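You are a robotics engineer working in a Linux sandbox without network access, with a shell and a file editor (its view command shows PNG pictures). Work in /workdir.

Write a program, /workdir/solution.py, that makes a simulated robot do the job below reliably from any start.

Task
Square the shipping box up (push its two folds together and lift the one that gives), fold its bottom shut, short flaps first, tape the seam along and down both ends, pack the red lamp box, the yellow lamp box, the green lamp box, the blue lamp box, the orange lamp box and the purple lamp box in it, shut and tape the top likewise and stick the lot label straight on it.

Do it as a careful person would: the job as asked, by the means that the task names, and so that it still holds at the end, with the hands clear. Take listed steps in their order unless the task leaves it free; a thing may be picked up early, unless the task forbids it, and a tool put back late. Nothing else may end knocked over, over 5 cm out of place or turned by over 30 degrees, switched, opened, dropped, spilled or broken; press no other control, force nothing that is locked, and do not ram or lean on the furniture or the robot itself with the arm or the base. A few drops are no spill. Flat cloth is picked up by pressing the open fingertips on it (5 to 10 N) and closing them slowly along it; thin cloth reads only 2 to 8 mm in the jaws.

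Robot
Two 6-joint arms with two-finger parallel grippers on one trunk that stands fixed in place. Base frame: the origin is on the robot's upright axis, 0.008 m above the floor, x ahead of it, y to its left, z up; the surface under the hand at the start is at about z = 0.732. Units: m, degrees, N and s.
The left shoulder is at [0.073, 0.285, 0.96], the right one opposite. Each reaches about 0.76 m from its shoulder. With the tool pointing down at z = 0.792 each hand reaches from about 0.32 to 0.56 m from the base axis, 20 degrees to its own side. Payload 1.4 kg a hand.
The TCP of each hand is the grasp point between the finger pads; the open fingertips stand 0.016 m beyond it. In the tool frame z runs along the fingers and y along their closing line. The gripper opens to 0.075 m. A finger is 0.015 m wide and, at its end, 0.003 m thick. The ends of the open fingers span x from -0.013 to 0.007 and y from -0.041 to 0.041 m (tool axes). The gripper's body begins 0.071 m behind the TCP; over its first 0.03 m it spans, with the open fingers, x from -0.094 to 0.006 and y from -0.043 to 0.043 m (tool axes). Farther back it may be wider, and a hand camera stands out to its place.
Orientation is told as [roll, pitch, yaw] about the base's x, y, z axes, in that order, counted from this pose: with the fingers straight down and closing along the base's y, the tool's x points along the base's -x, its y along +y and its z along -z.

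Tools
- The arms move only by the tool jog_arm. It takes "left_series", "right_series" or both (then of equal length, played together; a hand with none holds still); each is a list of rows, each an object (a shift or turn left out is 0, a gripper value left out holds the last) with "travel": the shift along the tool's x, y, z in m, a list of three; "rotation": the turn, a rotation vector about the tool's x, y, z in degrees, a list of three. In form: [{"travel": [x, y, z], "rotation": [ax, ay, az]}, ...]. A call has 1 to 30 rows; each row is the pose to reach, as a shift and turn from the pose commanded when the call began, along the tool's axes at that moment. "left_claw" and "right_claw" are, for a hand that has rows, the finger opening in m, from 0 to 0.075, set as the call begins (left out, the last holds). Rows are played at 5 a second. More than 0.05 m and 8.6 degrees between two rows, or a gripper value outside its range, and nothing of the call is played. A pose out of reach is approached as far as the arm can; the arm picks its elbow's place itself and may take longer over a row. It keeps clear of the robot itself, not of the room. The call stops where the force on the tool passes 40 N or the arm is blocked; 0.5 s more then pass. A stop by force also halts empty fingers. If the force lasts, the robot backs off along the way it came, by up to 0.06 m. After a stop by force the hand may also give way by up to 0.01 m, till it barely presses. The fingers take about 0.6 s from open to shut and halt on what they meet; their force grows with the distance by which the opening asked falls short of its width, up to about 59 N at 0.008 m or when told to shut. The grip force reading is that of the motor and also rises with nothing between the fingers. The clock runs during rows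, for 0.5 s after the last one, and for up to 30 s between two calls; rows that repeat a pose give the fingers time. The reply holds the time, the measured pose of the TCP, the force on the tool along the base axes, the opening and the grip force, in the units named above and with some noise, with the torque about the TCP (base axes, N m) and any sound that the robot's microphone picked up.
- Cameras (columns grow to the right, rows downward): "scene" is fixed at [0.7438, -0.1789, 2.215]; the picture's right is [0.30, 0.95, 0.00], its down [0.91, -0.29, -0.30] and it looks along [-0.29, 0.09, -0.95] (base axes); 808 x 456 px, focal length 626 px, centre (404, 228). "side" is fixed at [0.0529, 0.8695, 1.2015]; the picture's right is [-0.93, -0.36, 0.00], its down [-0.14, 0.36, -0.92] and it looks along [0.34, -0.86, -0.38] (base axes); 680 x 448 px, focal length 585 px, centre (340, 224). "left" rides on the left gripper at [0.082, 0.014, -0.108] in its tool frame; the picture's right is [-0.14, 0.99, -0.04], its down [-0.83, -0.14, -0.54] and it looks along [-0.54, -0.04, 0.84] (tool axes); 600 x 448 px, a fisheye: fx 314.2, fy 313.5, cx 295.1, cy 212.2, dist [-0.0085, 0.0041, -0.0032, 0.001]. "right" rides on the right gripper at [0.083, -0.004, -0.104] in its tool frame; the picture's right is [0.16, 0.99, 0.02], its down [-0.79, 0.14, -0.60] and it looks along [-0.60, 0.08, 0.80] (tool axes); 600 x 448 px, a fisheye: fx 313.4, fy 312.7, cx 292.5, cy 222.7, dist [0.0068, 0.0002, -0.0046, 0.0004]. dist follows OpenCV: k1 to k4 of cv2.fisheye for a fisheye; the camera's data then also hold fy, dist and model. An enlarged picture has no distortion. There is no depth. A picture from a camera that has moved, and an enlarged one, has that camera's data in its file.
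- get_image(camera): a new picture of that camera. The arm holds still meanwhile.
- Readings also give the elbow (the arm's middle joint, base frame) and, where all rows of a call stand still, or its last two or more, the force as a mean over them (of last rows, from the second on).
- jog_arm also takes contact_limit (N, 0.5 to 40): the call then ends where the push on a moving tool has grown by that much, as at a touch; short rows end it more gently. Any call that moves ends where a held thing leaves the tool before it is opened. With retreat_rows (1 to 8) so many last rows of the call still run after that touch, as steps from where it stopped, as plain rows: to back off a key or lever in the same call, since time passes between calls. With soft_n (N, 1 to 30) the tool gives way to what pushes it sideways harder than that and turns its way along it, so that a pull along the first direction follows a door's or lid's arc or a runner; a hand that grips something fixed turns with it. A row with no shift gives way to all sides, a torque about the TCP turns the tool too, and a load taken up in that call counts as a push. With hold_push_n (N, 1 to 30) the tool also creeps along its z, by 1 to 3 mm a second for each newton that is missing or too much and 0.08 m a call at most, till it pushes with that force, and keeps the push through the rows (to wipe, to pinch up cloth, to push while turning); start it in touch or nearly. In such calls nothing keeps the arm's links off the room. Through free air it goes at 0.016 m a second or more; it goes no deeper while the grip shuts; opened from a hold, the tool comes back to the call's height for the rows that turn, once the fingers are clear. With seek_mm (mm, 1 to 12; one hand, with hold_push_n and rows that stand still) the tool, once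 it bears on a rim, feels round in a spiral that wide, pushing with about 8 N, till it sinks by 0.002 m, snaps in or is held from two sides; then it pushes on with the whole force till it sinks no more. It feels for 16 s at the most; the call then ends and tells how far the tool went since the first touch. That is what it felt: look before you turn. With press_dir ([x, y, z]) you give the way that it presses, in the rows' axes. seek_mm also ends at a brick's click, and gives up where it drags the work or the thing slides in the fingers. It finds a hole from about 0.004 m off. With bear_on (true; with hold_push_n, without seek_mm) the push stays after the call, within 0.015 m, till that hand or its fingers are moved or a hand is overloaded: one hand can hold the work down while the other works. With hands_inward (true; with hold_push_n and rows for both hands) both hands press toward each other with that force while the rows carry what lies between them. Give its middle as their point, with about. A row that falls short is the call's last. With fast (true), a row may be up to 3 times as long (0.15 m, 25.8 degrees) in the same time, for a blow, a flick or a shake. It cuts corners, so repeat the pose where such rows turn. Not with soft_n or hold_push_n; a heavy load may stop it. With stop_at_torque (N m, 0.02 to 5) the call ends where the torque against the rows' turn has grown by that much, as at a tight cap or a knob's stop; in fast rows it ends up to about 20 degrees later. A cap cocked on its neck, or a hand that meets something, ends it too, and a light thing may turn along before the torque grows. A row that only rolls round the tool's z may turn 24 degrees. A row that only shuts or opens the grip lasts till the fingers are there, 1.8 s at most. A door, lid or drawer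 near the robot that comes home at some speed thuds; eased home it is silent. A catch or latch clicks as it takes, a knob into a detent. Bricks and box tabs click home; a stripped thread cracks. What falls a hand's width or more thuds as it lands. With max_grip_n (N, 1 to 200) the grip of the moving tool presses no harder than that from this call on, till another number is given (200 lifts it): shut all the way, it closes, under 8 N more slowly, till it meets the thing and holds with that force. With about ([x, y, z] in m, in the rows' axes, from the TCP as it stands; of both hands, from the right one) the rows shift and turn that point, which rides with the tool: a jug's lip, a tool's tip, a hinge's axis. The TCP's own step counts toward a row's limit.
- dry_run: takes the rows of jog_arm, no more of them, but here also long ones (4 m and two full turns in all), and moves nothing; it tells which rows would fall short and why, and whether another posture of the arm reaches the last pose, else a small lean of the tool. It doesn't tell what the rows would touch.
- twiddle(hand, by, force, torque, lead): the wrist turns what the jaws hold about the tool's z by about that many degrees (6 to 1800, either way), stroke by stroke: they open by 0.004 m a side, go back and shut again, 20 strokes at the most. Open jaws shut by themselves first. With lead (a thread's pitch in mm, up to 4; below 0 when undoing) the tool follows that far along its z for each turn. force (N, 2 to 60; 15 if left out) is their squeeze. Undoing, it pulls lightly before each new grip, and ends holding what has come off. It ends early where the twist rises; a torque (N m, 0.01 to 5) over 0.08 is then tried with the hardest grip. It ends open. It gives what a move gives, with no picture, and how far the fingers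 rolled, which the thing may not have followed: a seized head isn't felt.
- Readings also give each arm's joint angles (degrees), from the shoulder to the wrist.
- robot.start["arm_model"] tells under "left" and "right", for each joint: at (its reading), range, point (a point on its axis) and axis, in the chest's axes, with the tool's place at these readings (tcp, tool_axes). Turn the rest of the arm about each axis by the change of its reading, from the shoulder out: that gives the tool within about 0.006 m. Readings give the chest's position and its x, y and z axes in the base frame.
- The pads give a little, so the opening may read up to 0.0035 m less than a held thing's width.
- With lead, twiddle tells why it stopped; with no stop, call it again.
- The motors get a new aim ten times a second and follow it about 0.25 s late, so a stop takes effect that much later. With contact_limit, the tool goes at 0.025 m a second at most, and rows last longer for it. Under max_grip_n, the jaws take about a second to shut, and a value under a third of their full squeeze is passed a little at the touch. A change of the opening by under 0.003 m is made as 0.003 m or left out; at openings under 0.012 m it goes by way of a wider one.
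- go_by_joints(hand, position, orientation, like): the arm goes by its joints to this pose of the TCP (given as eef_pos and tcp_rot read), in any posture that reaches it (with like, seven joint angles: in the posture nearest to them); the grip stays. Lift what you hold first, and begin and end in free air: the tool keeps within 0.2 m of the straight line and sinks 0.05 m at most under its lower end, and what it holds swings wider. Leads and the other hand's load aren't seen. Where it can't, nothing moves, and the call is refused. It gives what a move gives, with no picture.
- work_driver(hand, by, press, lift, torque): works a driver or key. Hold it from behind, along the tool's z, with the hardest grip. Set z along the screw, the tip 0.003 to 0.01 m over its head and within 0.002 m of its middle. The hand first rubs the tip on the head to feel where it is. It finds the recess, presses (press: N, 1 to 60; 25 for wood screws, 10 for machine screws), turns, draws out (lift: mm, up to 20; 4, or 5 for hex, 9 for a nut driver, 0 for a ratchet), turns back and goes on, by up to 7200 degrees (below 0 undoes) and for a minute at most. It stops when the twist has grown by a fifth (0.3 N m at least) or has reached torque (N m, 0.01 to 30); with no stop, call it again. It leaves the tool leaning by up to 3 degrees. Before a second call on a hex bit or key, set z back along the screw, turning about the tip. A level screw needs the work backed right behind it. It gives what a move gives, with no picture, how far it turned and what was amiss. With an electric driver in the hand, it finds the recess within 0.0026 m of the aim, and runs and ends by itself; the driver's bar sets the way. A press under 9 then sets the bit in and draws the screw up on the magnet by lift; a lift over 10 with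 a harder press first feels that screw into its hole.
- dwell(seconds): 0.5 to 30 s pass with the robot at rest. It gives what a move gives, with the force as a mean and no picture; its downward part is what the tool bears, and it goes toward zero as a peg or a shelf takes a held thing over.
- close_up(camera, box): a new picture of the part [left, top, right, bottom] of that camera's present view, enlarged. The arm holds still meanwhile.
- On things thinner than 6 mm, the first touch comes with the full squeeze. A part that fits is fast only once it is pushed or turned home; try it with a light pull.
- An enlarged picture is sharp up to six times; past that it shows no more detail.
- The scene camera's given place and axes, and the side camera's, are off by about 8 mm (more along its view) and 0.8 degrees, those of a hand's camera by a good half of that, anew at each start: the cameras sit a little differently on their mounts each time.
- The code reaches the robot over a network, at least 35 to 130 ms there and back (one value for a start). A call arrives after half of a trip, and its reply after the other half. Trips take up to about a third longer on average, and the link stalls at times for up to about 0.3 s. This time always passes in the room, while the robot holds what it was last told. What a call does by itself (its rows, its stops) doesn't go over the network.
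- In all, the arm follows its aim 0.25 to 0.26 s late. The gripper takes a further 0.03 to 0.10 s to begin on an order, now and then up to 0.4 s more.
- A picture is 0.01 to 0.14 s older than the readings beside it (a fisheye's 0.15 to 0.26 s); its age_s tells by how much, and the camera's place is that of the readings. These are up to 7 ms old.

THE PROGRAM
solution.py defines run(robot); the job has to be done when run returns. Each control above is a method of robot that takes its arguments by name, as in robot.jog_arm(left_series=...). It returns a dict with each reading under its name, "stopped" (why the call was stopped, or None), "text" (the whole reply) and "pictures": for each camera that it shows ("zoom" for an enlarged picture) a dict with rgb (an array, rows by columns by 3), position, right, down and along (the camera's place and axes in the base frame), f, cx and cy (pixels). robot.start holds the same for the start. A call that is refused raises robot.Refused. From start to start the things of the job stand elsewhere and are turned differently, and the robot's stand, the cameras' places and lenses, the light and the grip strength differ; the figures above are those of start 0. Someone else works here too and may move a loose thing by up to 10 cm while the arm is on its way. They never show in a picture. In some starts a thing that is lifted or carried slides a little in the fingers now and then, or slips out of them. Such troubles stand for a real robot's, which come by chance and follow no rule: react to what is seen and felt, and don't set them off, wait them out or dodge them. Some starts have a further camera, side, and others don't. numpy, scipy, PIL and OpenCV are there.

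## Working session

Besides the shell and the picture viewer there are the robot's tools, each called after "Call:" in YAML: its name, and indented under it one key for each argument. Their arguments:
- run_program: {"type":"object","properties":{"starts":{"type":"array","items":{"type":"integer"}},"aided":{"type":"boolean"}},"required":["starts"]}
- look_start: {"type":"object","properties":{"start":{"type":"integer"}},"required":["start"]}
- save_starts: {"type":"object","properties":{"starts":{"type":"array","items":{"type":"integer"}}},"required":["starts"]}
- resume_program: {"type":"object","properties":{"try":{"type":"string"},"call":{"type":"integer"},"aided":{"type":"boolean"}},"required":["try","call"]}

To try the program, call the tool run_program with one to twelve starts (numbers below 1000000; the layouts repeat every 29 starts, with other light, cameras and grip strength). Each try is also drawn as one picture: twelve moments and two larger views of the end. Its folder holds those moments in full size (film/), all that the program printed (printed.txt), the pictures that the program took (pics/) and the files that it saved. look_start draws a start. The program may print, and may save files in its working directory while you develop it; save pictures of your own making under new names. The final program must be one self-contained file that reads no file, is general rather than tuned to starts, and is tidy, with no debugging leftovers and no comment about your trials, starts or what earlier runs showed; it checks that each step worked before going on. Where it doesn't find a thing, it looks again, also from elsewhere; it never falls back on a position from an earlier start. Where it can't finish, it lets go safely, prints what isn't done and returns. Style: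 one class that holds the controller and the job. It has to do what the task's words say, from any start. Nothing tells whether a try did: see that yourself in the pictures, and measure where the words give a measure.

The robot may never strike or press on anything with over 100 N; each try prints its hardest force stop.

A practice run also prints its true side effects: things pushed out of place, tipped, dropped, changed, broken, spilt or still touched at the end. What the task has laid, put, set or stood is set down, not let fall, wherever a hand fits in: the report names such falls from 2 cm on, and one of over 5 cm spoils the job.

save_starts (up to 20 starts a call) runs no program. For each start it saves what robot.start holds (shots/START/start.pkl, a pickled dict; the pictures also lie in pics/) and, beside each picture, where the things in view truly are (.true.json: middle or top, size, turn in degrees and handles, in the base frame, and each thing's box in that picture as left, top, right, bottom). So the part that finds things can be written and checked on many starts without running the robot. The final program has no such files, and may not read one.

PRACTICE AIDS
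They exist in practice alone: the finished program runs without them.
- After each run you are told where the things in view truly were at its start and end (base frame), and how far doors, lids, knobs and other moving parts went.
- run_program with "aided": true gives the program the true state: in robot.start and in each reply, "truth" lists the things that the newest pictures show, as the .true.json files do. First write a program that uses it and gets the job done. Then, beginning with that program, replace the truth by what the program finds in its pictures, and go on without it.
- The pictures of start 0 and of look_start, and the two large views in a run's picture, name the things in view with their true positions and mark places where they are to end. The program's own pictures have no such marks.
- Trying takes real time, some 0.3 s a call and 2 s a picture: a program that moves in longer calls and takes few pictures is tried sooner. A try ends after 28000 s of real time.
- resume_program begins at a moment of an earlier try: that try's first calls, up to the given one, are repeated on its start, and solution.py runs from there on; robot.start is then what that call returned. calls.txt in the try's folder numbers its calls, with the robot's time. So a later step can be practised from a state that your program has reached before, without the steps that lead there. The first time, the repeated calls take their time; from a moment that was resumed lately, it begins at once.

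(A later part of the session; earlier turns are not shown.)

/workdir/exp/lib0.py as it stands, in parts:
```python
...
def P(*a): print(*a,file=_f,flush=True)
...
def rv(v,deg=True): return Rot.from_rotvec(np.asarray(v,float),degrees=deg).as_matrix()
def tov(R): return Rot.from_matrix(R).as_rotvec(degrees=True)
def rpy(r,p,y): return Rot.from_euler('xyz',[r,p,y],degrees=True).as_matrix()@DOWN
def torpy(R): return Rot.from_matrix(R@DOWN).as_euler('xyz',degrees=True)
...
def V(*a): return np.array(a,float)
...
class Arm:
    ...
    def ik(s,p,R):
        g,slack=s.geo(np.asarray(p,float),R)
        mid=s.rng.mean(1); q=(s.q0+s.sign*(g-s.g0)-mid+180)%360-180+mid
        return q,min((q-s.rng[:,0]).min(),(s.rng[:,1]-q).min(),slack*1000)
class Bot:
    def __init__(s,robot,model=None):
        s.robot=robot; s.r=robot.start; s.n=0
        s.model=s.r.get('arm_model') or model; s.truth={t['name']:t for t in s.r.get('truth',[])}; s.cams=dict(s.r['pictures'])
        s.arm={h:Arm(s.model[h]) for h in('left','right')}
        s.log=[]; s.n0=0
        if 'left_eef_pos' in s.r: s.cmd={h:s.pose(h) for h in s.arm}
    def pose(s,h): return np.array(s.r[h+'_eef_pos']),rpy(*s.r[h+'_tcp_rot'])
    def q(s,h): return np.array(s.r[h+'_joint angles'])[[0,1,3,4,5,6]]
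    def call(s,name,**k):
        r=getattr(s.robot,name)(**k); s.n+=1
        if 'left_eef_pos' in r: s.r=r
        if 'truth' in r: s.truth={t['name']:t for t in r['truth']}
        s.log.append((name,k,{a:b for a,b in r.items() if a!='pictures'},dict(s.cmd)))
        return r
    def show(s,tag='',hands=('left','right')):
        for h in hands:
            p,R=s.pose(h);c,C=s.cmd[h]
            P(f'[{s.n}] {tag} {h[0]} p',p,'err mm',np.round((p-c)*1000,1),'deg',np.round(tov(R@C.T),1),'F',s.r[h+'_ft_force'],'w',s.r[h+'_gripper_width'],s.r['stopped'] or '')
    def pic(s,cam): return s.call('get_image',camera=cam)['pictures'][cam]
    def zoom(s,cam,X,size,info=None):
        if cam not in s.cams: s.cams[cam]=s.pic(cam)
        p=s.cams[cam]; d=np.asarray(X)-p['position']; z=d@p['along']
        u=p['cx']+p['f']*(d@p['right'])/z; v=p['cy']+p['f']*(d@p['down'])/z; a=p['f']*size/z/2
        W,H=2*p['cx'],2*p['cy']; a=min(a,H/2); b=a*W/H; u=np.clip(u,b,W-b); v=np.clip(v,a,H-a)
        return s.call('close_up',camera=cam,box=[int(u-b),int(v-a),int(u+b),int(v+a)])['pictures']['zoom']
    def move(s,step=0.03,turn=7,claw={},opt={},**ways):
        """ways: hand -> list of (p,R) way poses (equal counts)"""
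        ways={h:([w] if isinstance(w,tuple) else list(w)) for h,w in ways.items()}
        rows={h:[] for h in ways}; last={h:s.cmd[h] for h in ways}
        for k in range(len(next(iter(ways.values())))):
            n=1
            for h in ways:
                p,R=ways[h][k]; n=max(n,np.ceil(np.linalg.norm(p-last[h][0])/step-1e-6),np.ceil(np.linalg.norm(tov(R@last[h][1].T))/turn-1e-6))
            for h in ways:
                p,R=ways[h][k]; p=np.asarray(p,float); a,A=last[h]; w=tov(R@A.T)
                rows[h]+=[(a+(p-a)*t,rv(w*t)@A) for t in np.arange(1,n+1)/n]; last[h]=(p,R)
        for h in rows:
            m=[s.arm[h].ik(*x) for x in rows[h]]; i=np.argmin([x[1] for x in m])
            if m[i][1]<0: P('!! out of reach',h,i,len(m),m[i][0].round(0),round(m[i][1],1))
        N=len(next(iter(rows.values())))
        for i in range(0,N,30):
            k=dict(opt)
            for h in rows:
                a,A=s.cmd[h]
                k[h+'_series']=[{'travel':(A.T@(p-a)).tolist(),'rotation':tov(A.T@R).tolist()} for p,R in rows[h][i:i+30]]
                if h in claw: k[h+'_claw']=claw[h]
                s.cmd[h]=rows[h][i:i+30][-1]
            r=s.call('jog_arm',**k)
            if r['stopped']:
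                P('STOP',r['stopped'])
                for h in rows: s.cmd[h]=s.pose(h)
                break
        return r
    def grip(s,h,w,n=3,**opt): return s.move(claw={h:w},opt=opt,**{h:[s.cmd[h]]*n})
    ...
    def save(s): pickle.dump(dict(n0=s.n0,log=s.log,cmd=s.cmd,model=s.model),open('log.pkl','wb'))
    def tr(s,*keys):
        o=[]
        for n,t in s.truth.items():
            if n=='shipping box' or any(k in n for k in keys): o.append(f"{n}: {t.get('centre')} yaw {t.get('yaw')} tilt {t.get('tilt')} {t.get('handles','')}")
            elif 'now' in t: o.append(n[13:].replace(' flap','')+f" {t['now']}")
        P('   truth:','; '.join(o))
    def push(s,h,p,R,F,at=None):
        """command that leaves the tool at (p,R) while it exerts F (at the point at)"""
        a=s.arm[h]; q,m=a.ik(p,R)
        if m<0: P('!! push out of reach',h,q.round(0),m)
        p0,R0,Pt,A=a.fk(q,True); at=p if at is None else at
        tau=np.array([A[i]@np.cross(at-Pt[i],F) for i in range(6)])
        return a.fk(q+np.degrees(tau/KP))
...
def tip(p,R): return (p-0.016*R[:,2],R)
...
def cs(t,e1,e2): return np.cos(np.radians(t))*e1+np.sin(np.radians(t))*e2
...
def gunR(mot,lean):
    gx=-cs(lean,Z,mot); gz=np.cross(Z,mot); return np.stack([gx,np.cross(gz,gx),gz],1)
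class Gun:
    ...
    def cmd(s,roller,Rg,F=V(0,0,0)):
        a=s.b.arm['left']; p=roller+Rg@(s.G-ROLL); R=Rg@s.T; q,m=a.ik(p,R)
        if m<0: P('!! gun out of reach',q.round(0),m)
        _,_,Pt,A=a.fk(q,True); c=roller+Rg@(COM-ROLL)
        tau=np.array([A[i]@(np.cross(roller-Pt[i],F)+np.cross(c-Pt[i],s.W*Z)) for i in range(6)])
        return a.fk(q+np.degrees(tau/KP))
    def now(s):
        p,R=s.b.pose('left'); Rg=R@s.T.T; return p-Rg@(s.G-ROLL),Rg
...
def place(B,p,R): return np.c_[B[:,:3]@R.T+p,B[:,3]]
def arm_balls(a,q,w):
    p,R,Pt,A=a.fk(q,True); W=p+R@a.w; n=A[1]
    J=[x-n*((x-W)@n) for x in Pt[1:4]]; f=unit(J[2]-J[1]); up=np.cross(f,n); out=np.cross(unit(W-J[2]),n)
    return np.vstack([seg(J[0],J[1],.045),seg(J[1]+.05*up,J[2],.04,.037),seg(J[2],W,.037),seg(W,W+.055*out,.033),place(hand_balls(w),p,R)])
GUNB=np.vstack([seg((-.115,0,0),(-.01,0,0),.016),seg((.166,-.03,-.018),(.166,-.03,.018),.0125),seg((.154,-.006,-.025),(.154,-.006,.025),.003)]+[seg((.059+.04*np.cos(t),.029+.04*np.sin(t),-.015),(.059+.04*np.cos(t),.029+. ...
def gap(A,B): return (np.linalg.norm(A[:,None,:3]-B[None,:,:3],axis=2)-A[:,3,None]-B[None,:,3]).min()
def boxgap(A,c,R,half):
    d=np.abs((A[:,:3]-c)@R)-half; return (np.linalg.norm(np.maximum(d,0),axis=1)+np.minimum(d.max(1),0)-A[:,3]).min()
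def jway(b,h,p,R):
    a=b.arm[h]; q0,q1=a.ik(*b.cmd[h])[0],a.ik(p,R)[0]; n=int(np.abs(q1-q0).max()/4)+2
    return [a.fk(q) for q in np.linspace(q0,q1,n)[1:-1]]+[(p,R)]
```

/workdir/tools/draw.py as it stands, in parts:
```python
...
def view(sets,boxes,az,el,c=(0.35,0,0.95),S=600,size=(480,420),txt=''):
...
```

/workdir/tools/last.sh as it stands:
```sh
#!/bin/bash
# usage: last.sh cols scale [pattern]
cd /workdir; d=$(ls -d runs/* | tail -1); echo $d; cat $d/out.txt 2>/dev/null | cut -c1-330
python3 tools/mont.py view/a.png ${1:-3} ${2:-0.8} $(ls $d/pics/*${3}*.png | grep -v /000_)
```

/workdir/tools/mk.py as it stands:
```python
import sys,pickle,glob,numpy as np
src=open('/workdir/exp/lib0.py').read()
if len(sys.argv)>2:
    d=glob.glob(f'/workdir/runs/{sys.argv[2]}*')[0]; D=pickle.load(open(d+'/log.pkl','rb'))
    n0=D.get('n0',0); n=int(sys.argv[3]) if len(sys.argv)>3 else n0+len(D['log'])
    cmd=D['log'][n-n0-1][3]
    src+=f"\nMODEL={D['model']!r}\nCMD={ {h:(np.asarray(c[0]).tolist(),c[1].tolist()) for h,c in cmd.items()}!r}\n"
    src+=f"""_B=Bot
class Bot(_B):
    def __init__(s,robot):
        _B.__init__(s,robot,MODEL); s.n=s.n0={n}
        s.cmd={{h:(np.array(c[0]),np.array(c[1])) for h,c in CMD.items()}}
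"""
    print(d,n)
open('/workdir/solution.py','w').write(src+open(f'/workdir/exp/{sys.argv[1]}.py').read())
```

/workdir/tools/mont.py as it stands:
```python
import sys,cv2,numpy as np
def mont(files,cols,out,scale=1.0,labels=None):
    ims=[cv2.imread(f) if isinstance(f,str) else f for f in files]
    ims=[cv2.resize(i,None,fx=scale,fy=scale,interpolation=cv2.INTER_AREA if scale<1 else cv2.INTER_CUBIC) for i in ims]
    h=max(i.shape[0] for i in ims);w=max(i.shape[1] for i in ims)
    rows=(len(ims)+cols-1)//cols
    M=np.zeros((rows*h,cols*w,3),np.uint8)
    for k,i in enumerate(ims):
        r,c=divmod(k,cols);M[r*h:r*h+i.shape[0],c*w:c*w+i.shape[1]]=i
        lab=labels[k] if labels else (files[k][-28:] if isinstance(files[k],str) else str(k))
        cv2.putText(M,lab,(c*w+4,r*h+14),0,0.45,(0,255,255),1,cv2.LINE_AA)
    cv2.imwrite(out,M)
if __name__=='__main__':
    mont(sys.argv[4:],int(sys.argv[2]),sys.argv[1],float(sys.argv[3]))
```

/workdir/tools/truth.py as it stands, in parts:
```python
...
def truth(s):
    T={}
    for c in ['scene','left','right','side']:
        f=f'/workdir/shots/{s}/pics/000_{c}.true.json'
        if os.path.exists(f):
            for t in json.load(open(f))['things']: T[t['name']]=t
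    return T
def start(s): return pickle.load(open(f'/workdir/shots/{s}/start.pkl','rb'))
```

View /workdir/view/a.png

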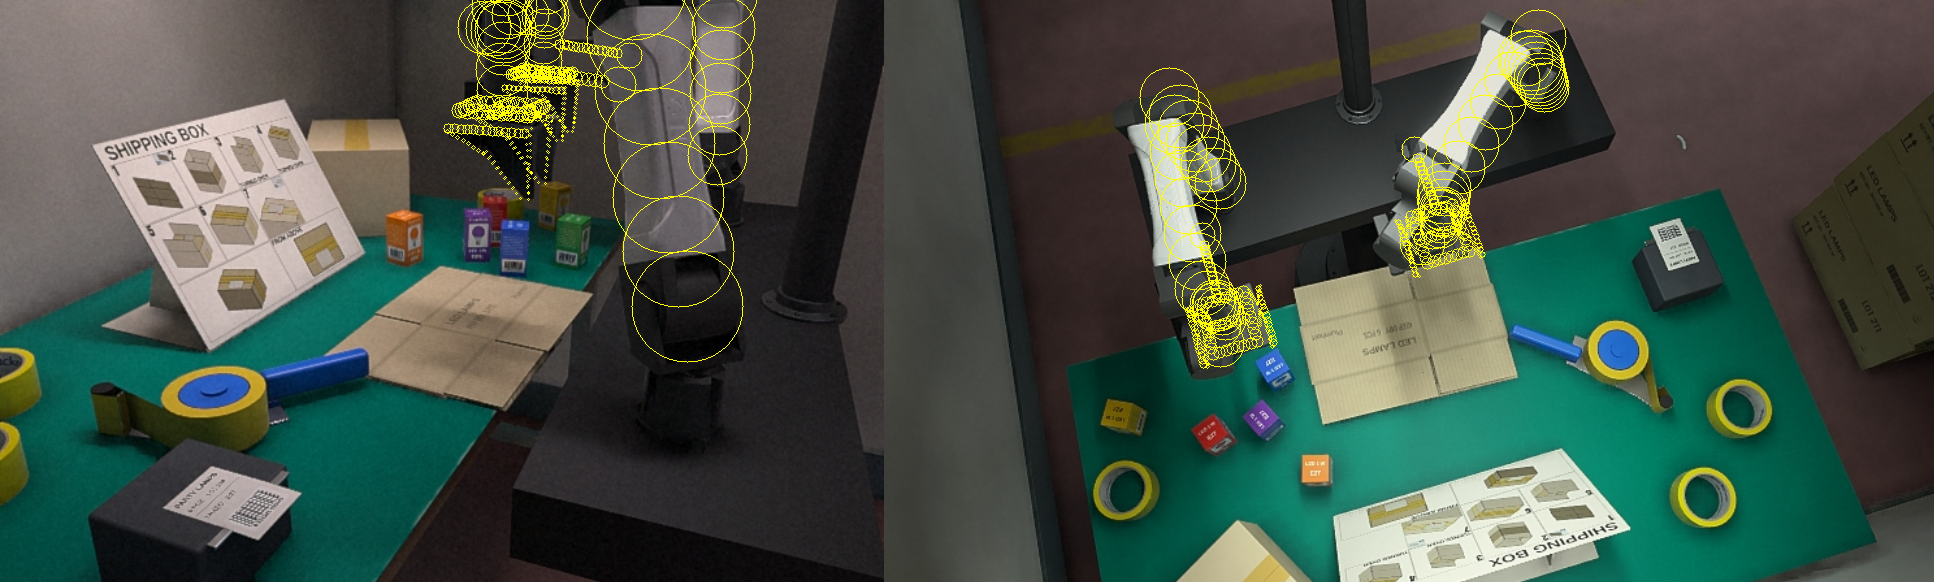

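```bash
cd /workdir && cat > tools/dry.py <<'EOF'
"""dry.py start [every]: runs solution.py against a kinematic stand-in; prints gaps, draws view/a.png"""
import sys,os,runpy,numpy as np,cv2; sys.path[:0]=['/workdir/tools','/workdir/exp']
from lib0 import *; import truth as T, draw
s=int(sys.argv[1]); S=T.start(s); tr=T.truth(s); S['truth']=list(tr.values())
os.makedirs('/tmp/dry',exist_ok=True); os.chdir('/tmp/dry')
G=runpy.run_path('/workdir/solution.py')
A={h:Arm(S['arm_model'][h]) for h in('left','right')}
lamps=[(V(*t['centre']),rv(Z*t['yaw']),V(*t['size'])/2) for n,t in tr.items() if 'lamp' in n]
class Fake:
    Refused=RuntimeError
    def __init__(s):
        s.pose={h:(V(*S[h+'_eef_pos']),rpy(*S[h+'_tcp_rot'])) for h in A}; s.w={h:.075 for h in A}; s.n=0; s.fr=[]
        if 'CMD' in G: s.pose={h:(np.array(c[0]),np.array(c[1])) for h,c in G['CMD'].items()}
        s.start=s.rep()
    def rep(s):
        r=dict(S); r['stopped']=None; r['text']=''
        for h in A: r[h+'_eef_pos']=s.pose[h][0]; r[h+'_tcp_rot']=torpy(s.pose[h][1]); r[h+'_gripper_width']=s.w[h]; r[h+'_joint angles']=np.insert(A[h].ik(*s.pose[h])[0],2,0)
        r['pictures']=dict(S['pictures'],zoom=S['pictures']['scene']); return r
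    def jog_arm(s,**k):
        s.n+=1; P0=dict(s.pose); N=max(len(k.get(h+'_series',[])) for h in A); worst=np.full(4,999.)
        for h in A: s.w[h]=k.get(h+'_claw',s.w[h])
        for i in range(N):
            for h in A:
                if h+'_series' in k: x=k[h+'_series'][i]; s.pose[h]=(P0[h][0]+P0[h][1]@x['travel'],P0[h][1]@rv(x['rotation']))
            Q={h:A[h].ik(*s.pose[h]) for h in A}; B=[arm_balls(A[h],Q[h][0],s.w[h]) for h in A]
            worst=np.minimum(worst,[gap(*B)*1000,min(boxgap(np.vstack(B),*l) for l in lamps)*1000,Q['left'][1],Q['right'][1]])
        print(s.n,'arms %.0f lamps %.0f margin %.0f %.0f'%tuple(worst),Q['left'][0].round(),Q['right'][0].round())
        s.fr.append((s.n,B,dict(s.pose)))
        return s.rep()
    def go_by_joints(s,hand,position,orientation,like=None): s.n+=1; s.pose[hand]=(V(*position),rpy(*orientation)); return s.rep()
    def __getattr__(s,n):
        def f(**k): s.n+=1; return s.rep()
        return f
F=Fake(); G['run'](F)
if len(sys.argv)>2:
    ex=G['run'].__globals__.get('EXTRA',lambda pose:([],[])); ims=[]
    for n,B,pose in F.fr:
        if str(n) in sys.argv[2].split(','):
            e,bx=ex(pose); ims.append(np.vstack([draw.view(B+e,lamps+bx,az,el,txt=str(n)) for az,el in[(0,89),(10,15)]]))
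    cv2.imwrite('/workdir/view/a.png',np.hstack(ims))
EOF
cat > exp/e9.py <<'EOF'
def run(robot):
    b=Bot(robot); g=Gun(b,15,V(-0.045,0,-0.004))
    global EXTRA; EXTRA=lambda pose:([place(GUNB,pose['left'][0]-pose['left'][1]@g.T.T@g.G,pose['left'][1]@g.T.T)],[])
    m=cs(160,X,Y); A=V(0.56,0.06,0.740+0.0125)
    def rep(t,want,Rg):
        p,R=g.now(); P(b.n,t,'roller',p,'err',np.round((p-want)*1000,1),np.round(tov(R@Rg.T),1),'F',b.r['left_ft_force'],b.r['left_ft_torque'],b.r['left_gripper_width'],[l for l in b.r['text'].split('\n') if 'sound' in l.lower()])
    def go(t,p,lean,F=V(0,0,0),step=0.01,pic=True):
        b.move(left=g.cmd(p,gunR(m,lean),F),step=step,turn=4); rep(t,p,gunR(m,lean))
        if pic: b.zoom('side',p+0.02*Z,0.2)
    b.move(left=(V(0.33,0.25,1.05),b.cmd['left'][1]),right=tip(V(0.50,-0.13,0.9),rpy(0,0,20)),claw={'right':0})
    p=V(0.50,-0.13,0.742); b.move(right=b.push('right',*tip(p,rpy(0,0,20)),-10*Z,p),step=0.015)
    b.move(left=jway(b,'left',*g.cmd(A+0.1*Z,gunR(m,30))))
    go('above',A+0.03*Z,30); b.tr('gun')
    go('touch',A,30,-2*Z)
    go('press',A,30,-6*Z)
    for s in [0.02,0.05,0.1,0.15]: go('roll',A+s*m,30,-6*Z)
    b.tr('gun','tape'); b.zoom('scene',A+0.07*m,0.25)
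    B=A+0.15*m
    go('lift',B+0.02*Z,30)
    go('lift',B+0.05*Z,30)
    go('tilt',B+0.05*Z,10)
    b.save()
EOF
python3 tools/mk.py e9 014 && python3 tools/dry.py 28 3,6,16
```

```text
/workdir/runs/014_start28 15
1 arms 304 lamps 114 margin 10 -17 [11. -1. 89. 78. 94. 16.] [21. 68. 14. 98. 90.  1.]
2 arms 304 lamps 52 margin 10 -12 [11. -1. 89. 78. 94. 16.] [21. 74. 46. 62. 90.  1.]
3 arms 36 lamps 52 margin -54 21 [ 45.  74.  15. 142. 161.  -2.] [21. 74. 46. 62. 90.  1.]
4 arms 2 lamps 52 margin -51 21 [ 45.  81.  15. 135. 161.  -3.] [21. 74. 46. 62. 90.  1.]
6 arms -2 lamps 52 margin -45 21 [ 45.  85.  15. 132. 159.  -4.] [21. 74. 46. 62. 90.  1.]
8 arms -2 lamps 52 margin -44 21 [ 45.  87.  15. 132. 157.  -6.] [21. 74. 46. 62. 90.  1.]
10 arms -2 lamps 52 margin -45 21 [ 46.  87.  15. 133. 156.  -4.] [21. 74. 46. 62. 90.  1.]
12 arms -7 lamps 52 margin -47 21 [ 48.  87.  15. 135. 155.  -2.] [21. 74. 46. 62. 90.  1.]
14 arms -0 lamps 52 margin -38 21 [ 51.  66.  58. 116. 152.   2.] [21. 74. 46. 62. 90.  1.]
16 arms 33 lamps 52 margin -26 21 [ 55.  56.  78. 109. 149.   6.] [21. 74. 46. 62. 90.  1.]
19 arms 49 lamps 52 margin -27 21 [ 55.  53.  77. 115. 152.   8.] [21. 74. 46. 62. 90.  1.]
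21 arms 43 lamps 52 margin -32 21 [ 55.  49.  75. 120. 152.   8.] [21. 74. 46. 62. 90.  1.]
23 arms 6 lamps 52 margin -49 21 [ 49.  67.  37. 137. 152. -16.] [21. 74. 46. 62. 90.  1.]
```

View /workdir/view/a.png

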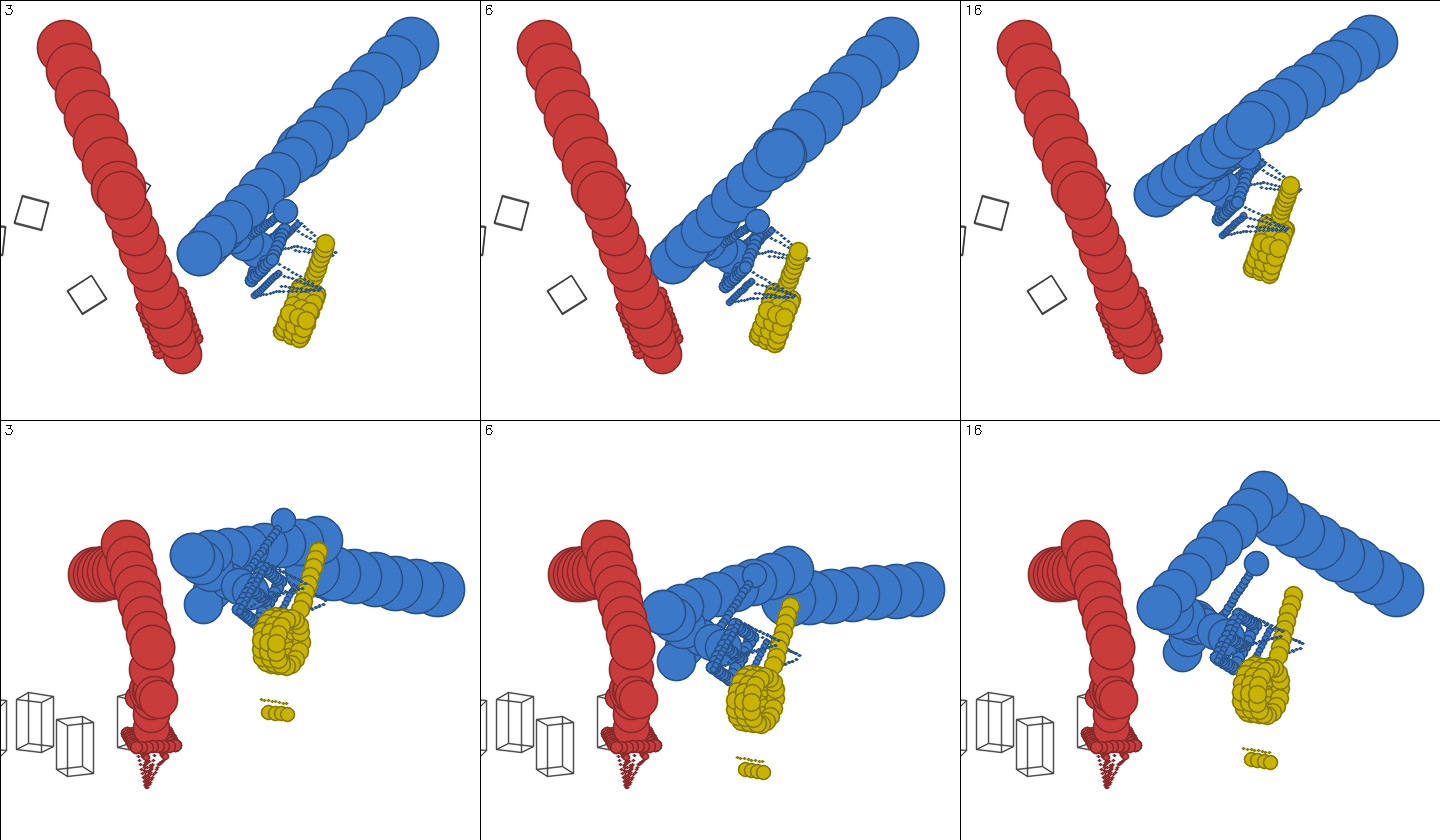

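```bash
cd /workdir && cat > exp/e9.py <<'EOF'
def run(robot):
    b=Bot(robot); g=Gun(b,45,V(-0.03,0,-0.004))
    global EXTRA; EXTRA=lambda pose:([place(GUNB,pose['left'][0]-pose['left'][1]@g.T.T@g.G,pose['left'][1]@g.T.T)],[])
    gx=cs(6,X,Y); H=V(0.313,0.218,0.759)+0.034*gx-0.006*Z; R=rv(Z*3)@g.T
    b.move(left=(H+0.15*Z,R),claw={'left':0.05}); b.move(left=(H,R),step=0.015); b.grip('left',0)
    m=cs(120,X,Y); A=V(0.52,0.0,0.740+0.0125)
    def rep(t,want,Rg):
        p,R=g.now(); P(b.n,t,'roller',p,'err',np.round((p-want)*1000,1),np.round(tov(R@Rg.T),1),'F',b.r['left_ft_force'],b.r['left_ft_torque'],b.r['left_gripper_width'],[l for l in b.r['text'].split('\n') if 'sound' in l.lower()])
    def go(t,p,lean,F=V(0,0,0),step=0.01,pic=True):
        b.move(left=g.cmd(p,gunR(m,lean),F),step=step,turn=4); rep(t,p,gunR(m,lean))
        if pic: b.zoom('side',p+0.02*Z,0.2)
    b.move(left=(V(0.33,0.25,1.05),b.cmd['left'][1]),right=tip(V(0.50,-0.15,0.86),rpy(0,0,20)),claw={'right':0})
    p=V(0.50,-0.15,0.742); b.move(right=b.push('right',*tip(p,rpy(0,0,20)),-10*Z,p),step=0.015)
    b.move(left=jway(b,'left',*g.cmd(A+0.1*Z,gunR(m,30))))
    go('above',A+0.03*Z,30); b.tr('gun')
    go('touch',A,30,-2*Z)
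    go('press',A,30,-6*Z)
    for s in [0.02,0.05,0.1,0.15]: go('roll',A+s*m,30,-6*Z)
    b.tr('gun','tape'); b.zoom('scene',A+0.07*m,0.25)
    B=A+0.15*m
    go('lift',B+0.02*Z,30)
    go('lift',B+0.05*Z,30)
    go('tilt',B+0.05*Z,10)
    b.save()
EOF
python3 tools/mk.py e9 && python3 tools/dry.py 28
```

```text
1 arms 198 lamps 183 margin 9 5 [ 23. -18. 146.  10. 108.  19.] [ 5. -1. 98. 83. 90.  5.]
2 arms 387 lamps 183 margin 14 5 [ 23.  22. 161. -45. 108.  19.] [ 5. -1. 98. 83. 90.  5.]
3 arms 408 lamps 183 margin 14 5 [ 23.  22. 161. -45. 108.  19.] [ 5. -1. 98. 83. 90.  5.]
4 arms 355 lamps 82 margin 14 0 [ 17. -28. 118.  47. 104.  14.] [19. 66. 26. 88. 90. -1.]
5 arms 357 lamps 34 margin 41 5 [ 17. -28. 118.  47. 104.  14.] [19. 71. 51. 60. 90. -1.]
6 arms 121 lamps 34 margin 16 28 [  44.   13.   98.   22.  127. -102.] [19. 71. 51. 60. 90. -1.]
7 arms 111 lamps 34 margin 12 28 [  45.   14.   97.   21.  128. -106.] [19. 71. 51. 60. 90. -1.]
8 arms 99 lamps 34 margin 12 28 [  45.   19.  108.    6.  128. -106.] [19. 71. 51. 60. 90. -1.]
10 arms 100 lamps 34 margin 11 28 [  45.   23.  112.    2.  127. -107.] [19. 71. 51. 60. 90. -1.]
12 arms 112 lamps 34 margin 11 28 [  45.   25.  113.    6.  125. -107.] [19. 71. 51. 60. 90. -1.]
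14 arms 119 lamps 34 margin 10 28 [  44.   21.  118.    4.  125. -108.] [19. 71. 51. 60. 90. -1.]
16 arms 140 lamps 34 margin 9 28 [  42.   15.  126.    1.  124. -109.] [19. 71. 51. 60. 90. -1.]
18 arms 172 lamps 34 margin 6 28 [  39.    6.  137.   -3.  122. -112.] [19. 71. 51. 60. 90. -1.]
20 arms 223 lamps 34 margin 3 28 [  35.   -4.  148.   -5.  119. -115.] [19. 71. 51. 60. 90. -1.]
23 arms 246 lamps 34 margin 3 28 [  35.   -9.  144.   -6.  121. -114.] [19. 71. 51. 60. 90. -1.]
25 arms 245 lamps 34 margin 4 28 [  35.  -13.  139.    2.  121. -114.] [19. 71. 51. 60. 90. -1.]
27 arms 170 lamps 34 margin 4 28 [  42.    8.  109.   32.  132. -113.] [19. 71. 51. 60. 90. -1.]
```

Call:
run_program:
  starts: [28]
  aided: true

```text
start 28: the program ran to its end; ended at 37 s after 28 calls; force stops 0; side effects: small carton back is still touched; sc gun is still touched; picture: runs/016_start28/film.png
truly, at the start (base frame, m): red lamp box middle [0.352, -0.347, 0.774], turned -15.0 degrees; shipping box inside top [0.429, 0.048, 0.809], turned -80.0 degrees; yellow lamp box middle [0.314, -0.181, 0.774], turned -121.0 degrees; green lamp box middle [0.488, -0.255, 0.774], turned -57.0 degrees; blue lamp box middle [0.396, -0.416, 0.774], turned -96.0 degrees; orange lamp box middle [0.487, -0.495, 0.774], turned 102.0 degrees; purple lamp box middle [0.335, -0.487, 0.774], turned 58.0 degrees; lot label middle [0.405, 0.457, 0.805], turned -112.0 degrees; shipping box left bottom flap middle [0.383, 0.076, 0.738], turned to 0.0 degrees (shut 90.0, open 0.0); shipping box front bottom flap middle [0.385, 0.04, 0.732], turned to 0.0 degrees (shut 90.0, open 0.0); shipping box back bottom flap middle [0.411, -0.107, 0.741], turned to 0.0 degrees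 (shut 90.0, open 0.0); shipping box right bottom flap middle [0.421, -0.141, 0.735], turned to -0.0 degrees (shut 90.0, open 0.0); shipping box left wall middle [0.472, 0.091, 0.738], turned to 2.0 degrees (shut 90.0, open 0.0); shipping box back wall middle [0.504, -0.091, 0.741], turned to 178.0 degrees (shut 90.0, open 0.0); blue tape gun middle [0.404, 0.244, 0.759], turned 6.0 degrees; shipping box left top flap middle [0.56, 0.107, 0.738], turned to 0.0 degrees (shut 90.0, open 0.0)
truly, at the end (base frame, m): red lamp box middle [0.352, -0.347, 0.774], turned -15.0 degrees; shipping box inside top [0.429, 0.046, 0.812], turned -80.0 degrees; yellow lamp box middle [0.314, -0.181, 0.774], turned -121.0 degrees; green lamp box middle [0.488, -0.255, 0.774], turned -57.0 degrees; blue lamp box middle [0.396, -0.416, 0.774], turned -96.0 degrees; orange lamp box middle [0.487, -0.495, 0.774], turned 102.0 degrees; purple lamp box middle [0.335, -0.487, 0.774], turned 58.0 degrees; lot label middle [0.405, 0.457, 0.805], turned -112.0 degrees; shipping box back wall middle [0.504, -0.091, 0.74], turned to 178.0 degrees (shut 90.0, open 0.0); shipping box right bottom flap middle [0.421, -0.141, 0.732], turned to 0.0 degrees (shut 90.0, open 0.0); blue tape gun middle [0.451, 0.114, 0.941], turned -67.0 degrees; shipping box back bottom flap middle [0.411, -0.107, 0.74], turned to 0.0 degrees (shut 90.0, open 0.0); shipping box back top flap middle [0.596, -0.075, 0.74], turned to 0.0 degrees (shut 90.0, open 0.0); shipping box front bottom flap middle [0.385, 0.041, 0.736], turned to -0.0 degrees (shut 90.0, open 0.0); shipping box front top flap middle [0.57, 0.073, 0.736], turned to -0.0 degrees (shut 90.0, open 0.0); shipping box left wall middle [0.472, 0.091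, 0.744], turned to 2.0 degrees (shut 90.0, open 0.0)
truly, parts that move: shipping box left bottom flap turns from 90 (shut) to 0 (open) degrees: 0 at the start, 0 to 0 on the way, 0 at the end; shipping box front bottom flap turns from 90 (shut) to 0 (open) degrees: 0 at the start, 0 to 0 on the way, -0 at the end; shipping box back bottom flap turns from 90 (shut) to 0 (open) degrees: 0 at the start, 0 to 0 on the way, 0 at the end; shipping box right bottom flap turns from 90 (shut) to 0 (open) degrees: -0 at the start, -0 to -0 on the way, 0 at the end; shipping box left wall turns from 90 (shut) to 0 (open) degrees: 2 at the start, 2 to 2 on the way, 2 at the end; shipping box back wall turns from 90 (shut) to 0 (open) degrees: 178 at the start, 178 to 178 on the way, 178 at the end; shipping box left top flap turns from 90 (shut) to 0 (open) degrees: 0 at the start, 0 to 0 on the way, 0 at the end; shipping box front top flap turns from 90 (shut) to 0 (open) degrees: 0 at the start, 0 to 0 on the way, -0 at the end
```

```bash
cd /workdir && tools/last.sh 4 0.65
```

```text
runs/016_start28
8 above roller [0.5183 0.0025 0.7829] err [-1.7  2.5  0.4] [0.2 0.3 0.1] F [-0.4, 0.1, -3.0] [0.28, 0.15, 0.02] 0.0218 []
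   truth: back wall 178.0; right bottom 0.0; blue tape gun: [0.501, 0.026, 0.921] yaw -62.0 tilt 88 [[0.47, 0.082, 0.992]]; back bottom 0.0; back top 0.0; left wall 2.0; front bottom -0.0; left top 0.0
10 touch roller [ 0.527  -0.0038  0.7639] err [ 7.  -3.8 11.4] [-0.9 -1.2  0.2] F [-2.2, 1.5, -1.1] [0.02, -0.07, -0.07] 0.0218 []
12 press roller [ 0.5256 -0.0051  0.7621] err [ 5.6 -5.1  9.6] [-1.  -1.1  0.1] F [0.1, -0.2, 2.8] [-0.22, -0.14, -0.03] 0.0218 []
14 roll roller [0.5194 0.0024 0.7625] err [  9.4 -14.9  10. ] [-2.3 -1.7  0.1] F [2.6, -3.1, 0.8] [-0.39, -0.26, 0.04] 0.0218 []
16 roll roller [0.5032 0.0296 0.7626] err [  8.2 -13.7  10.1] [-2.3 -1.4 -0. ] F [1.6, -2.1, 2.0] [-0.34, -0.28, -0.01] 0.0218 []
18 roll roller [0.4798 0.0757 0.7617] err [  9.8 -10.9   9.2] [-1.7 -1.6  0.2] F [0.5, -1.6, 3.5] [-0.36, -0.24, 0.0] 0.0218 []
20 roll roller [0.4532 0.1213 0.7609] err [ 8.2 -8.6  8.4] [-1.3 -1.5 -0.1] F [2.7, -2.4, 0.5] [-0.32, -0.27, 0.04] 0.0218 []
   truth: back wall 178.0; right bottom 0.0; blue tape gun: [0.432, 0.147, 0.902] yaw -61.0 tilt 89 [[0.399, 0.206, 0.969]]; back bottom 0.0; back top 0.0; front bottom -0.0; left wall 2.0; left bottom 0.0
23 lift roller [0.4435 0.1333 0.7689] err [-1.5  3.4 -3.6] [ 0.5  0.3 -0.1] F [-1.1, -0.3, -5.3] [0.22, 0.02, 0.03] 0.0218 []
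25 lift roller [0.4426 0.1327 0.7968] err [-2.4  2.8 -5.7] [ 0.7  0.6 -0.2] F [-0.3, -0.9, -5.8] [0.22, 0.03, -0.01] 0.0218 []
27 tilt roller [0.4438 0.1329 0.8014] err [-1.2  3.  -1.1] [ 0.3  0.3 -0.3] F [-1.3, 1.8, -5.3] [0.07, 0.05, 0.04] 0.0218 []
```

View /workdir/view/a.png

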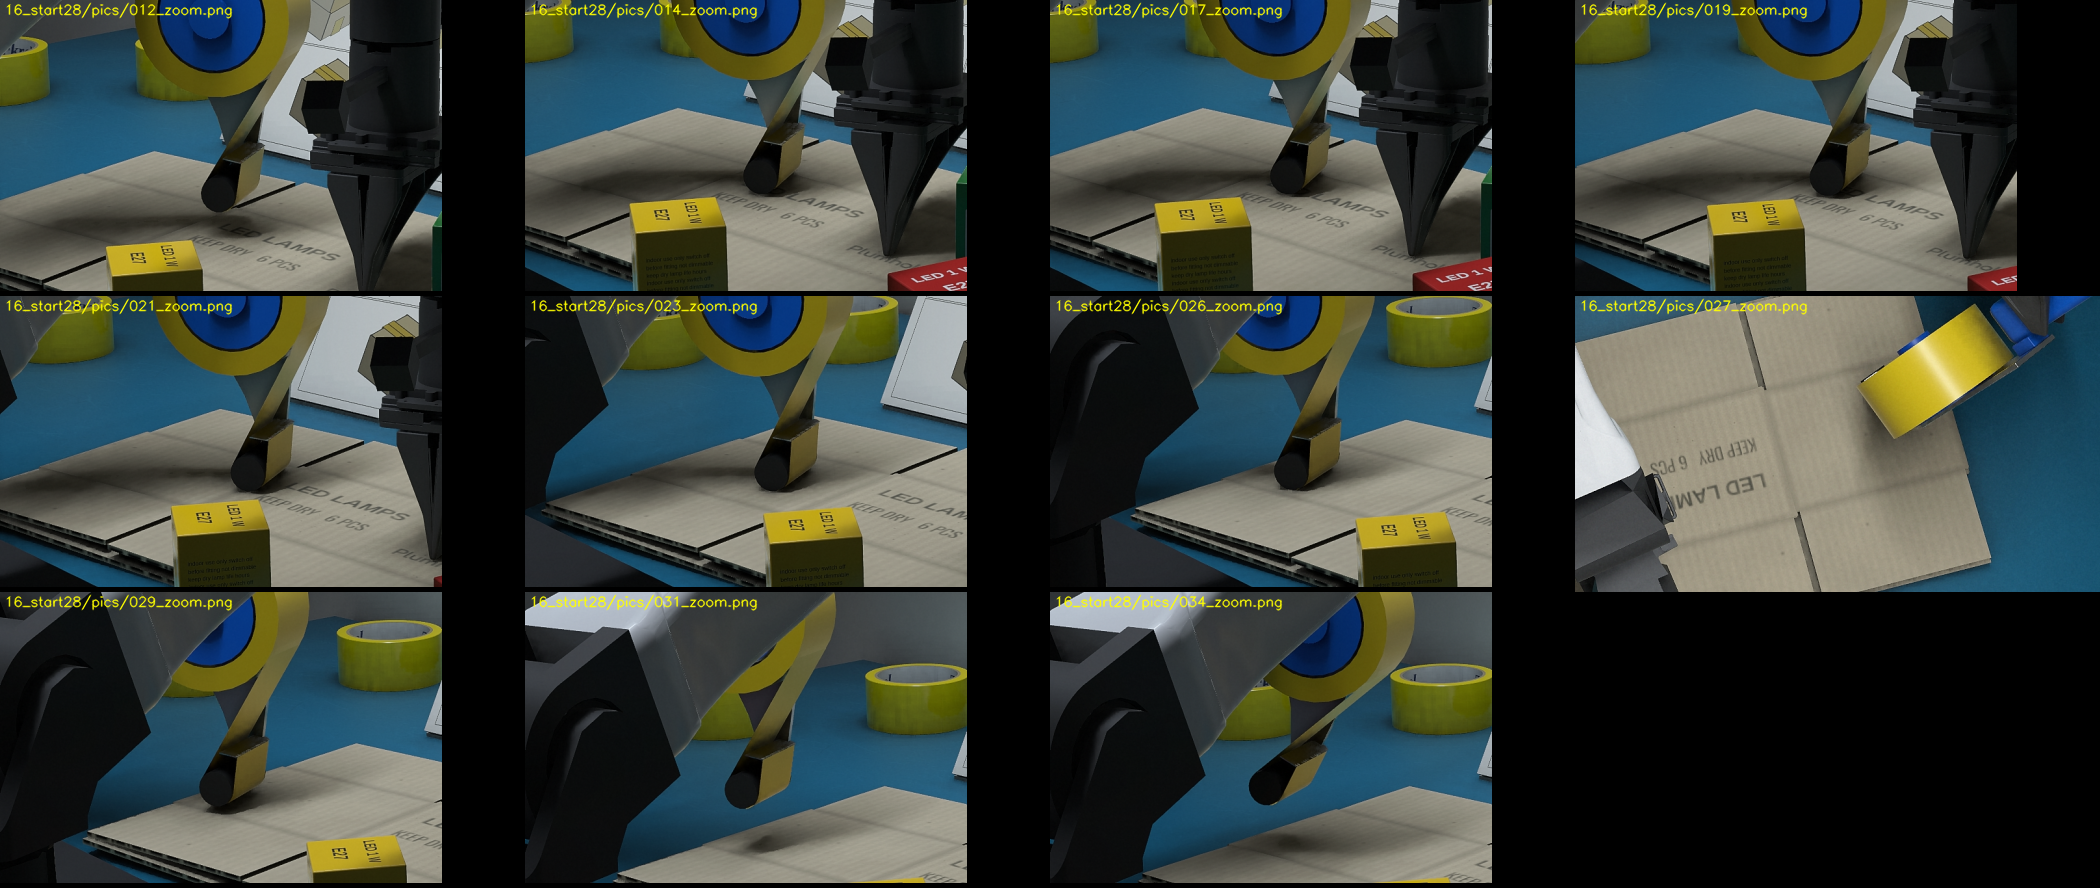

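```bash
cd /workdir && cat > exp/e10.py <<'EOF'
def run(robot):
    b=Bot(robot); g=Gun(b,45,V(-0.038,0,-0.004))
    m=cs(120,X,Y); A=V(0.52,0.0,0.740+0.0125)
    def rep(t,want,Rg):
        p,R=g.now(); P(b.n,t,'roller',p,'err',np.round((p-want)*1000,1),np.round(tov(R@Rg.T),1),'F',b.r['left_ft_force'],b.r['left_ft_torque'],b.r['left_gripper_width'],[l for l in b.r['text'].split('\n') if 'sound' in l.lower()])
    def go(t,p,lean,F=V(0,0,0),step=0.01,pic=True):
        b.move(left=g.cmd(p,gunR(m,lean),F),step=step,turn=4); rep(t,p,gunR(m,lean))
        if pic: b.zoom('side',p+0.02*Z,0.15)
    go('above',A+0.03*Z,30,pic=0)
    go('press',A,30,-15*Z,pic=0); b.call('dwell',seconds=2)
    go('roll',A+0.06*m,30,-15*Z)
    go('back',A,30,-10*Z)
    go('lean',A+0.03*m,60,-8*Z,pic=0)
    go('roll',A+0.08*m,60,-8*Z)
    go('lean',A+0.08*m,0,-8*Z,pic=0)
    go('roll',A+0.14*m,0,-8*Z)
    b.save()
EOF
python3 tools/mk.py e10 016 && python3 tools/dry.py 28
```

```text
/workdir/runs/016_start28 28
1 arms 84 lamps 20 margin 6 28 [  44.   18.  108.    7.  128. -106.] [19. 71. 51. 60. 90. -1.]
2 arms 87 lamps 20 margin 9 28 [  44.   26.  116.   18.  121. -109.] [19. 71. 51. 60. 90. -1.]
4 arms 142 lamps 20 margin 6 28 [  42.   15.  131.   12.  119. -112.] [19. 71. 51. 60. 90. -1.]
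6 arms 122 lamps 20 margin 7 28 [  44.   24.  114.   12.  123. -108.] [19. 71. 51. 60. 90. -1.]
8 arms 134 lamps 20 margin 10 28 [  35.   26.  160.  -61.  113. -106.] [19. 71. 51. 60. 90. -1.]
9 arms 241 lamps 20 margin 5 28 [  29.   24.  170.  -70.  107. -109.] [19. 71. 51. 60. 90. -1.]
11 arms 37 lamps 20 margin 8 28 [  47.   41.   76.   52.  130. -107.] [19. 71. 51. 60. 90. -1.]
12 arms 45 lamps 20 margin 8 28 [  45.   27.   97.   42.  130. -110.] [19. 71. 51. 60. 90. -1.]
```

Call:
resume_program:
  try: "016_start28"
  call: 28
  aided: true

```text
start 28: the program ran to its end; ended at 63 s after 14 calls; force stops 0; side effects: small carton back is still touched; sc gun is still touched; picture: runs/017_start28/film.png
truly, at the start (base frame, m): red lamp box middle [0.352, -0.347, 0.774], turned -15.0 degrees; shipping box inside top [0.429, 0.048, 0.809], turned -80.0 degrees; yellow lamp box middle [0.314, -0.181, 0.774], turned -121.0 degrees; green lamp box middle [0.488, -0.255, 0.774], turned -57.0 degrees; blue lamp box middle [0.396, -0.416, 0.774], turned -96.0 degrees; orange lamp box middle [0.487, -0.495, 0.774], turned 102.0 degrees; purple lamp box middle [0.335, -0.487, 0.774], turned 58.0 degrees; lot label middle [0.405, 0.457, 0.805], turned -112.0 degrees; shipping box left bottom flap middle [0.383, 0.076, 0.738], turned to 0.0 degrees (shut 90.0, open 0.0); shipping box front bottom flap middle [0.385, 0.04, 0.732], turned to 0.0 degrees (shut 90.0, open 0.0); shipping box back bottom flap middle [0.411, -0.107, 0.741], turned to 0.0 degrees (shut 90.0, open 0.0); shipping box right bottom flap middle [0.421, -0.141, 0.735], turned to -0.0 degrees (shut 90.0, open 0.0); shipping box left wall middle [0.472, 0.091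, 0.738], turned to 2.0 degrees (shut 90.0, open 0.0); shipping box back wall middle [0.504, -0.091, 0.741], turned to 178.0 degrees (shut 90.0, open 0.0); blue tape gun middle [0.404, 0.244, 0.759], turned 6.0 degrees; shipping box left top flap middle [0.56, 0.107, 0.738], turned to 0.0 degrees (shut 90.0, open 0.0)
truly, at the end (base frame, m): red lamp box middle [0.352, -0.347, 0.774], turned -15.0 degrees; shipping box inside top [0.429, 0.046, 0.811], turned -80.0 degrees; yellow lamp box middle [0.314, -0.181, 0.774], turned -121.0 degrees; green lamp box middle [0.488, -0.255, 0.774], turned -57.0 degrees; blue lamp box middle [0.396, -0.416, 0.774], turned -96.0 degrees; orange lamp box middle [0.487, -0.495, 0.774], turned 102.0 degrees; purple lamp box middle [0.335, -0.487, 0.774], turned 58.0 degrees; lot label middle [0.405, 0.457, 0.805], turned -112.0 degrees; shipping box back wall middle [0.504, -0.091, 0.74], turned to 178.0 degrees (shut 90.0, open 0.0); shipping box right bottom flap middle [0.421, -0.141, 0.733], turned to 0.0 degrees (shut 90.0, open 0.0); blue tape gun middle [0.476, 0.072, 0.901], turned -62.0 degrees; shipping box back bottom flap middle [0.411, -0.107, 0.74], turned to 0.0 degrees (shut 90.0, open 0.0); shipping box back top flap middle [0.596, -0.075, 0.74], turned to 0.0 degrees (shut 90.0, open 0.0); shipping box left wall middle [0.472, 0.091, 0.742], turned to 2.0 degrees (shut 90.0, open 0.0); shipping box front bottom flap middle [0.385, 0.041, 0.734], turned to -0.0 degrees (shut 90.0, open 0.0); shipping box left bottom flap middle [0.383, 0.076, 0.742], turned to 0.0 degrees (shut 90.0, open 0.0)
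truly, parts that move: shipping box left bottom flap turns from 90 (shut) to 0 (open) degrees: 0 at the start, 0 to 0 on the way, 0 at the end; shipping box front bottom flap turns from 90 (shut) to 0 (open) degrees: 0 at the start, 0 to 0 on the way, -0 at the end; shipping box back bottom flap turns from 90 (shut) to 0 (open) degrees: 0 at the start, 0 to 0 on the way, 0 at the end; shipping box right bottom flap turns from 90 (shut) to 0 (open) degrees: -0 at the start, -0 to -0 on the way, 0 at the end; shipping box left wall turns from 90 (shut) to 0 (open) degrees: 2 at the start, 2 to 2 on the way, 2 at the end; shipping box back wall turns from 90 (shut) to 0 (open) degrees: 178 at the start, 178 to 178 on the way, 178 at the end; shipping box left top flap turns from 90 (shut) to 0 (open) degrees: 0 at the start, 0 to 0 on the way, 0 at the end; shipping box front top flap turns from 90 (shut) to 0 (open) degrees: 0 at the start, 0 to 0 on the way, -0 at the end
```

```bash
cd /workdir && tools/last.sh 4 0.65 zoom
```

```text
runs/017_start28
29 above roller [0.5171 0.005  0.781 ] err [-2.9  5.  -1.5] [ 0.7  0.3 -0.3] F [-2.4, 2.8, -3.8] [0.27, 0.12, -0.02] 0.0218 []
30 press roller [0.5099 0.005  0.7503] err [-10.1   5.   -2.2] [ 1.3  1.6 -1. ] F [-1.6, 1.4, 12.5] [-0.71, -0.17, -0.16] 0.0218 []
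32 roll roller [0.4866 0.0368 0.7497] err [ -3.4 -15.1  -2.8] [-1.8  0.7 -1.2] F [-0.2, -1.1, 9.6] [-0.99, -0.53, -0.02] 0.0218 []
35 back roller [0.5223 0.0114 0.753 ] err [ 2.3 11.4  0.5] [ 1.7 -0.4  0.8] F [-1.0, 3.6, 7.0] [-0.34, -0.33, -0.02] 0.0218 []
37 lean roller [0.5027 0.0256 0.7504] err [-2.3 -0.3 -2.1] [ 0.7  0.2 -0.4] F [-0.4, -1.6, 2.3] [-0.8, -0.41, -0.05] 0.0218 []
38 roll roller [0.4778 0.0677 0.7497] err [-2.2 -1.5 -2.8] [ 0.4  0.5 -0.3] F [-0.1, -0.5, 3.6] [-0.74, -0.46, 0.03] 0.0218 []
40 lean roller [0.4932 0.0522 0.7576] err [ 13.2 -17.1   5.1] [-3.3 -2.2  0.5] F [-3.0, 3.6, 3.8] [-0.02, -0.11, -0.05] 0.0218 []
41 roll roller [0.4607 0.1064 0.7561] err [ 10.7 -14.8   3.6] [-2.3 -2.   0.2] F [1.1, -2.8, 4.5] [0.09, 0.16, 0.03] 0.0218 []
```

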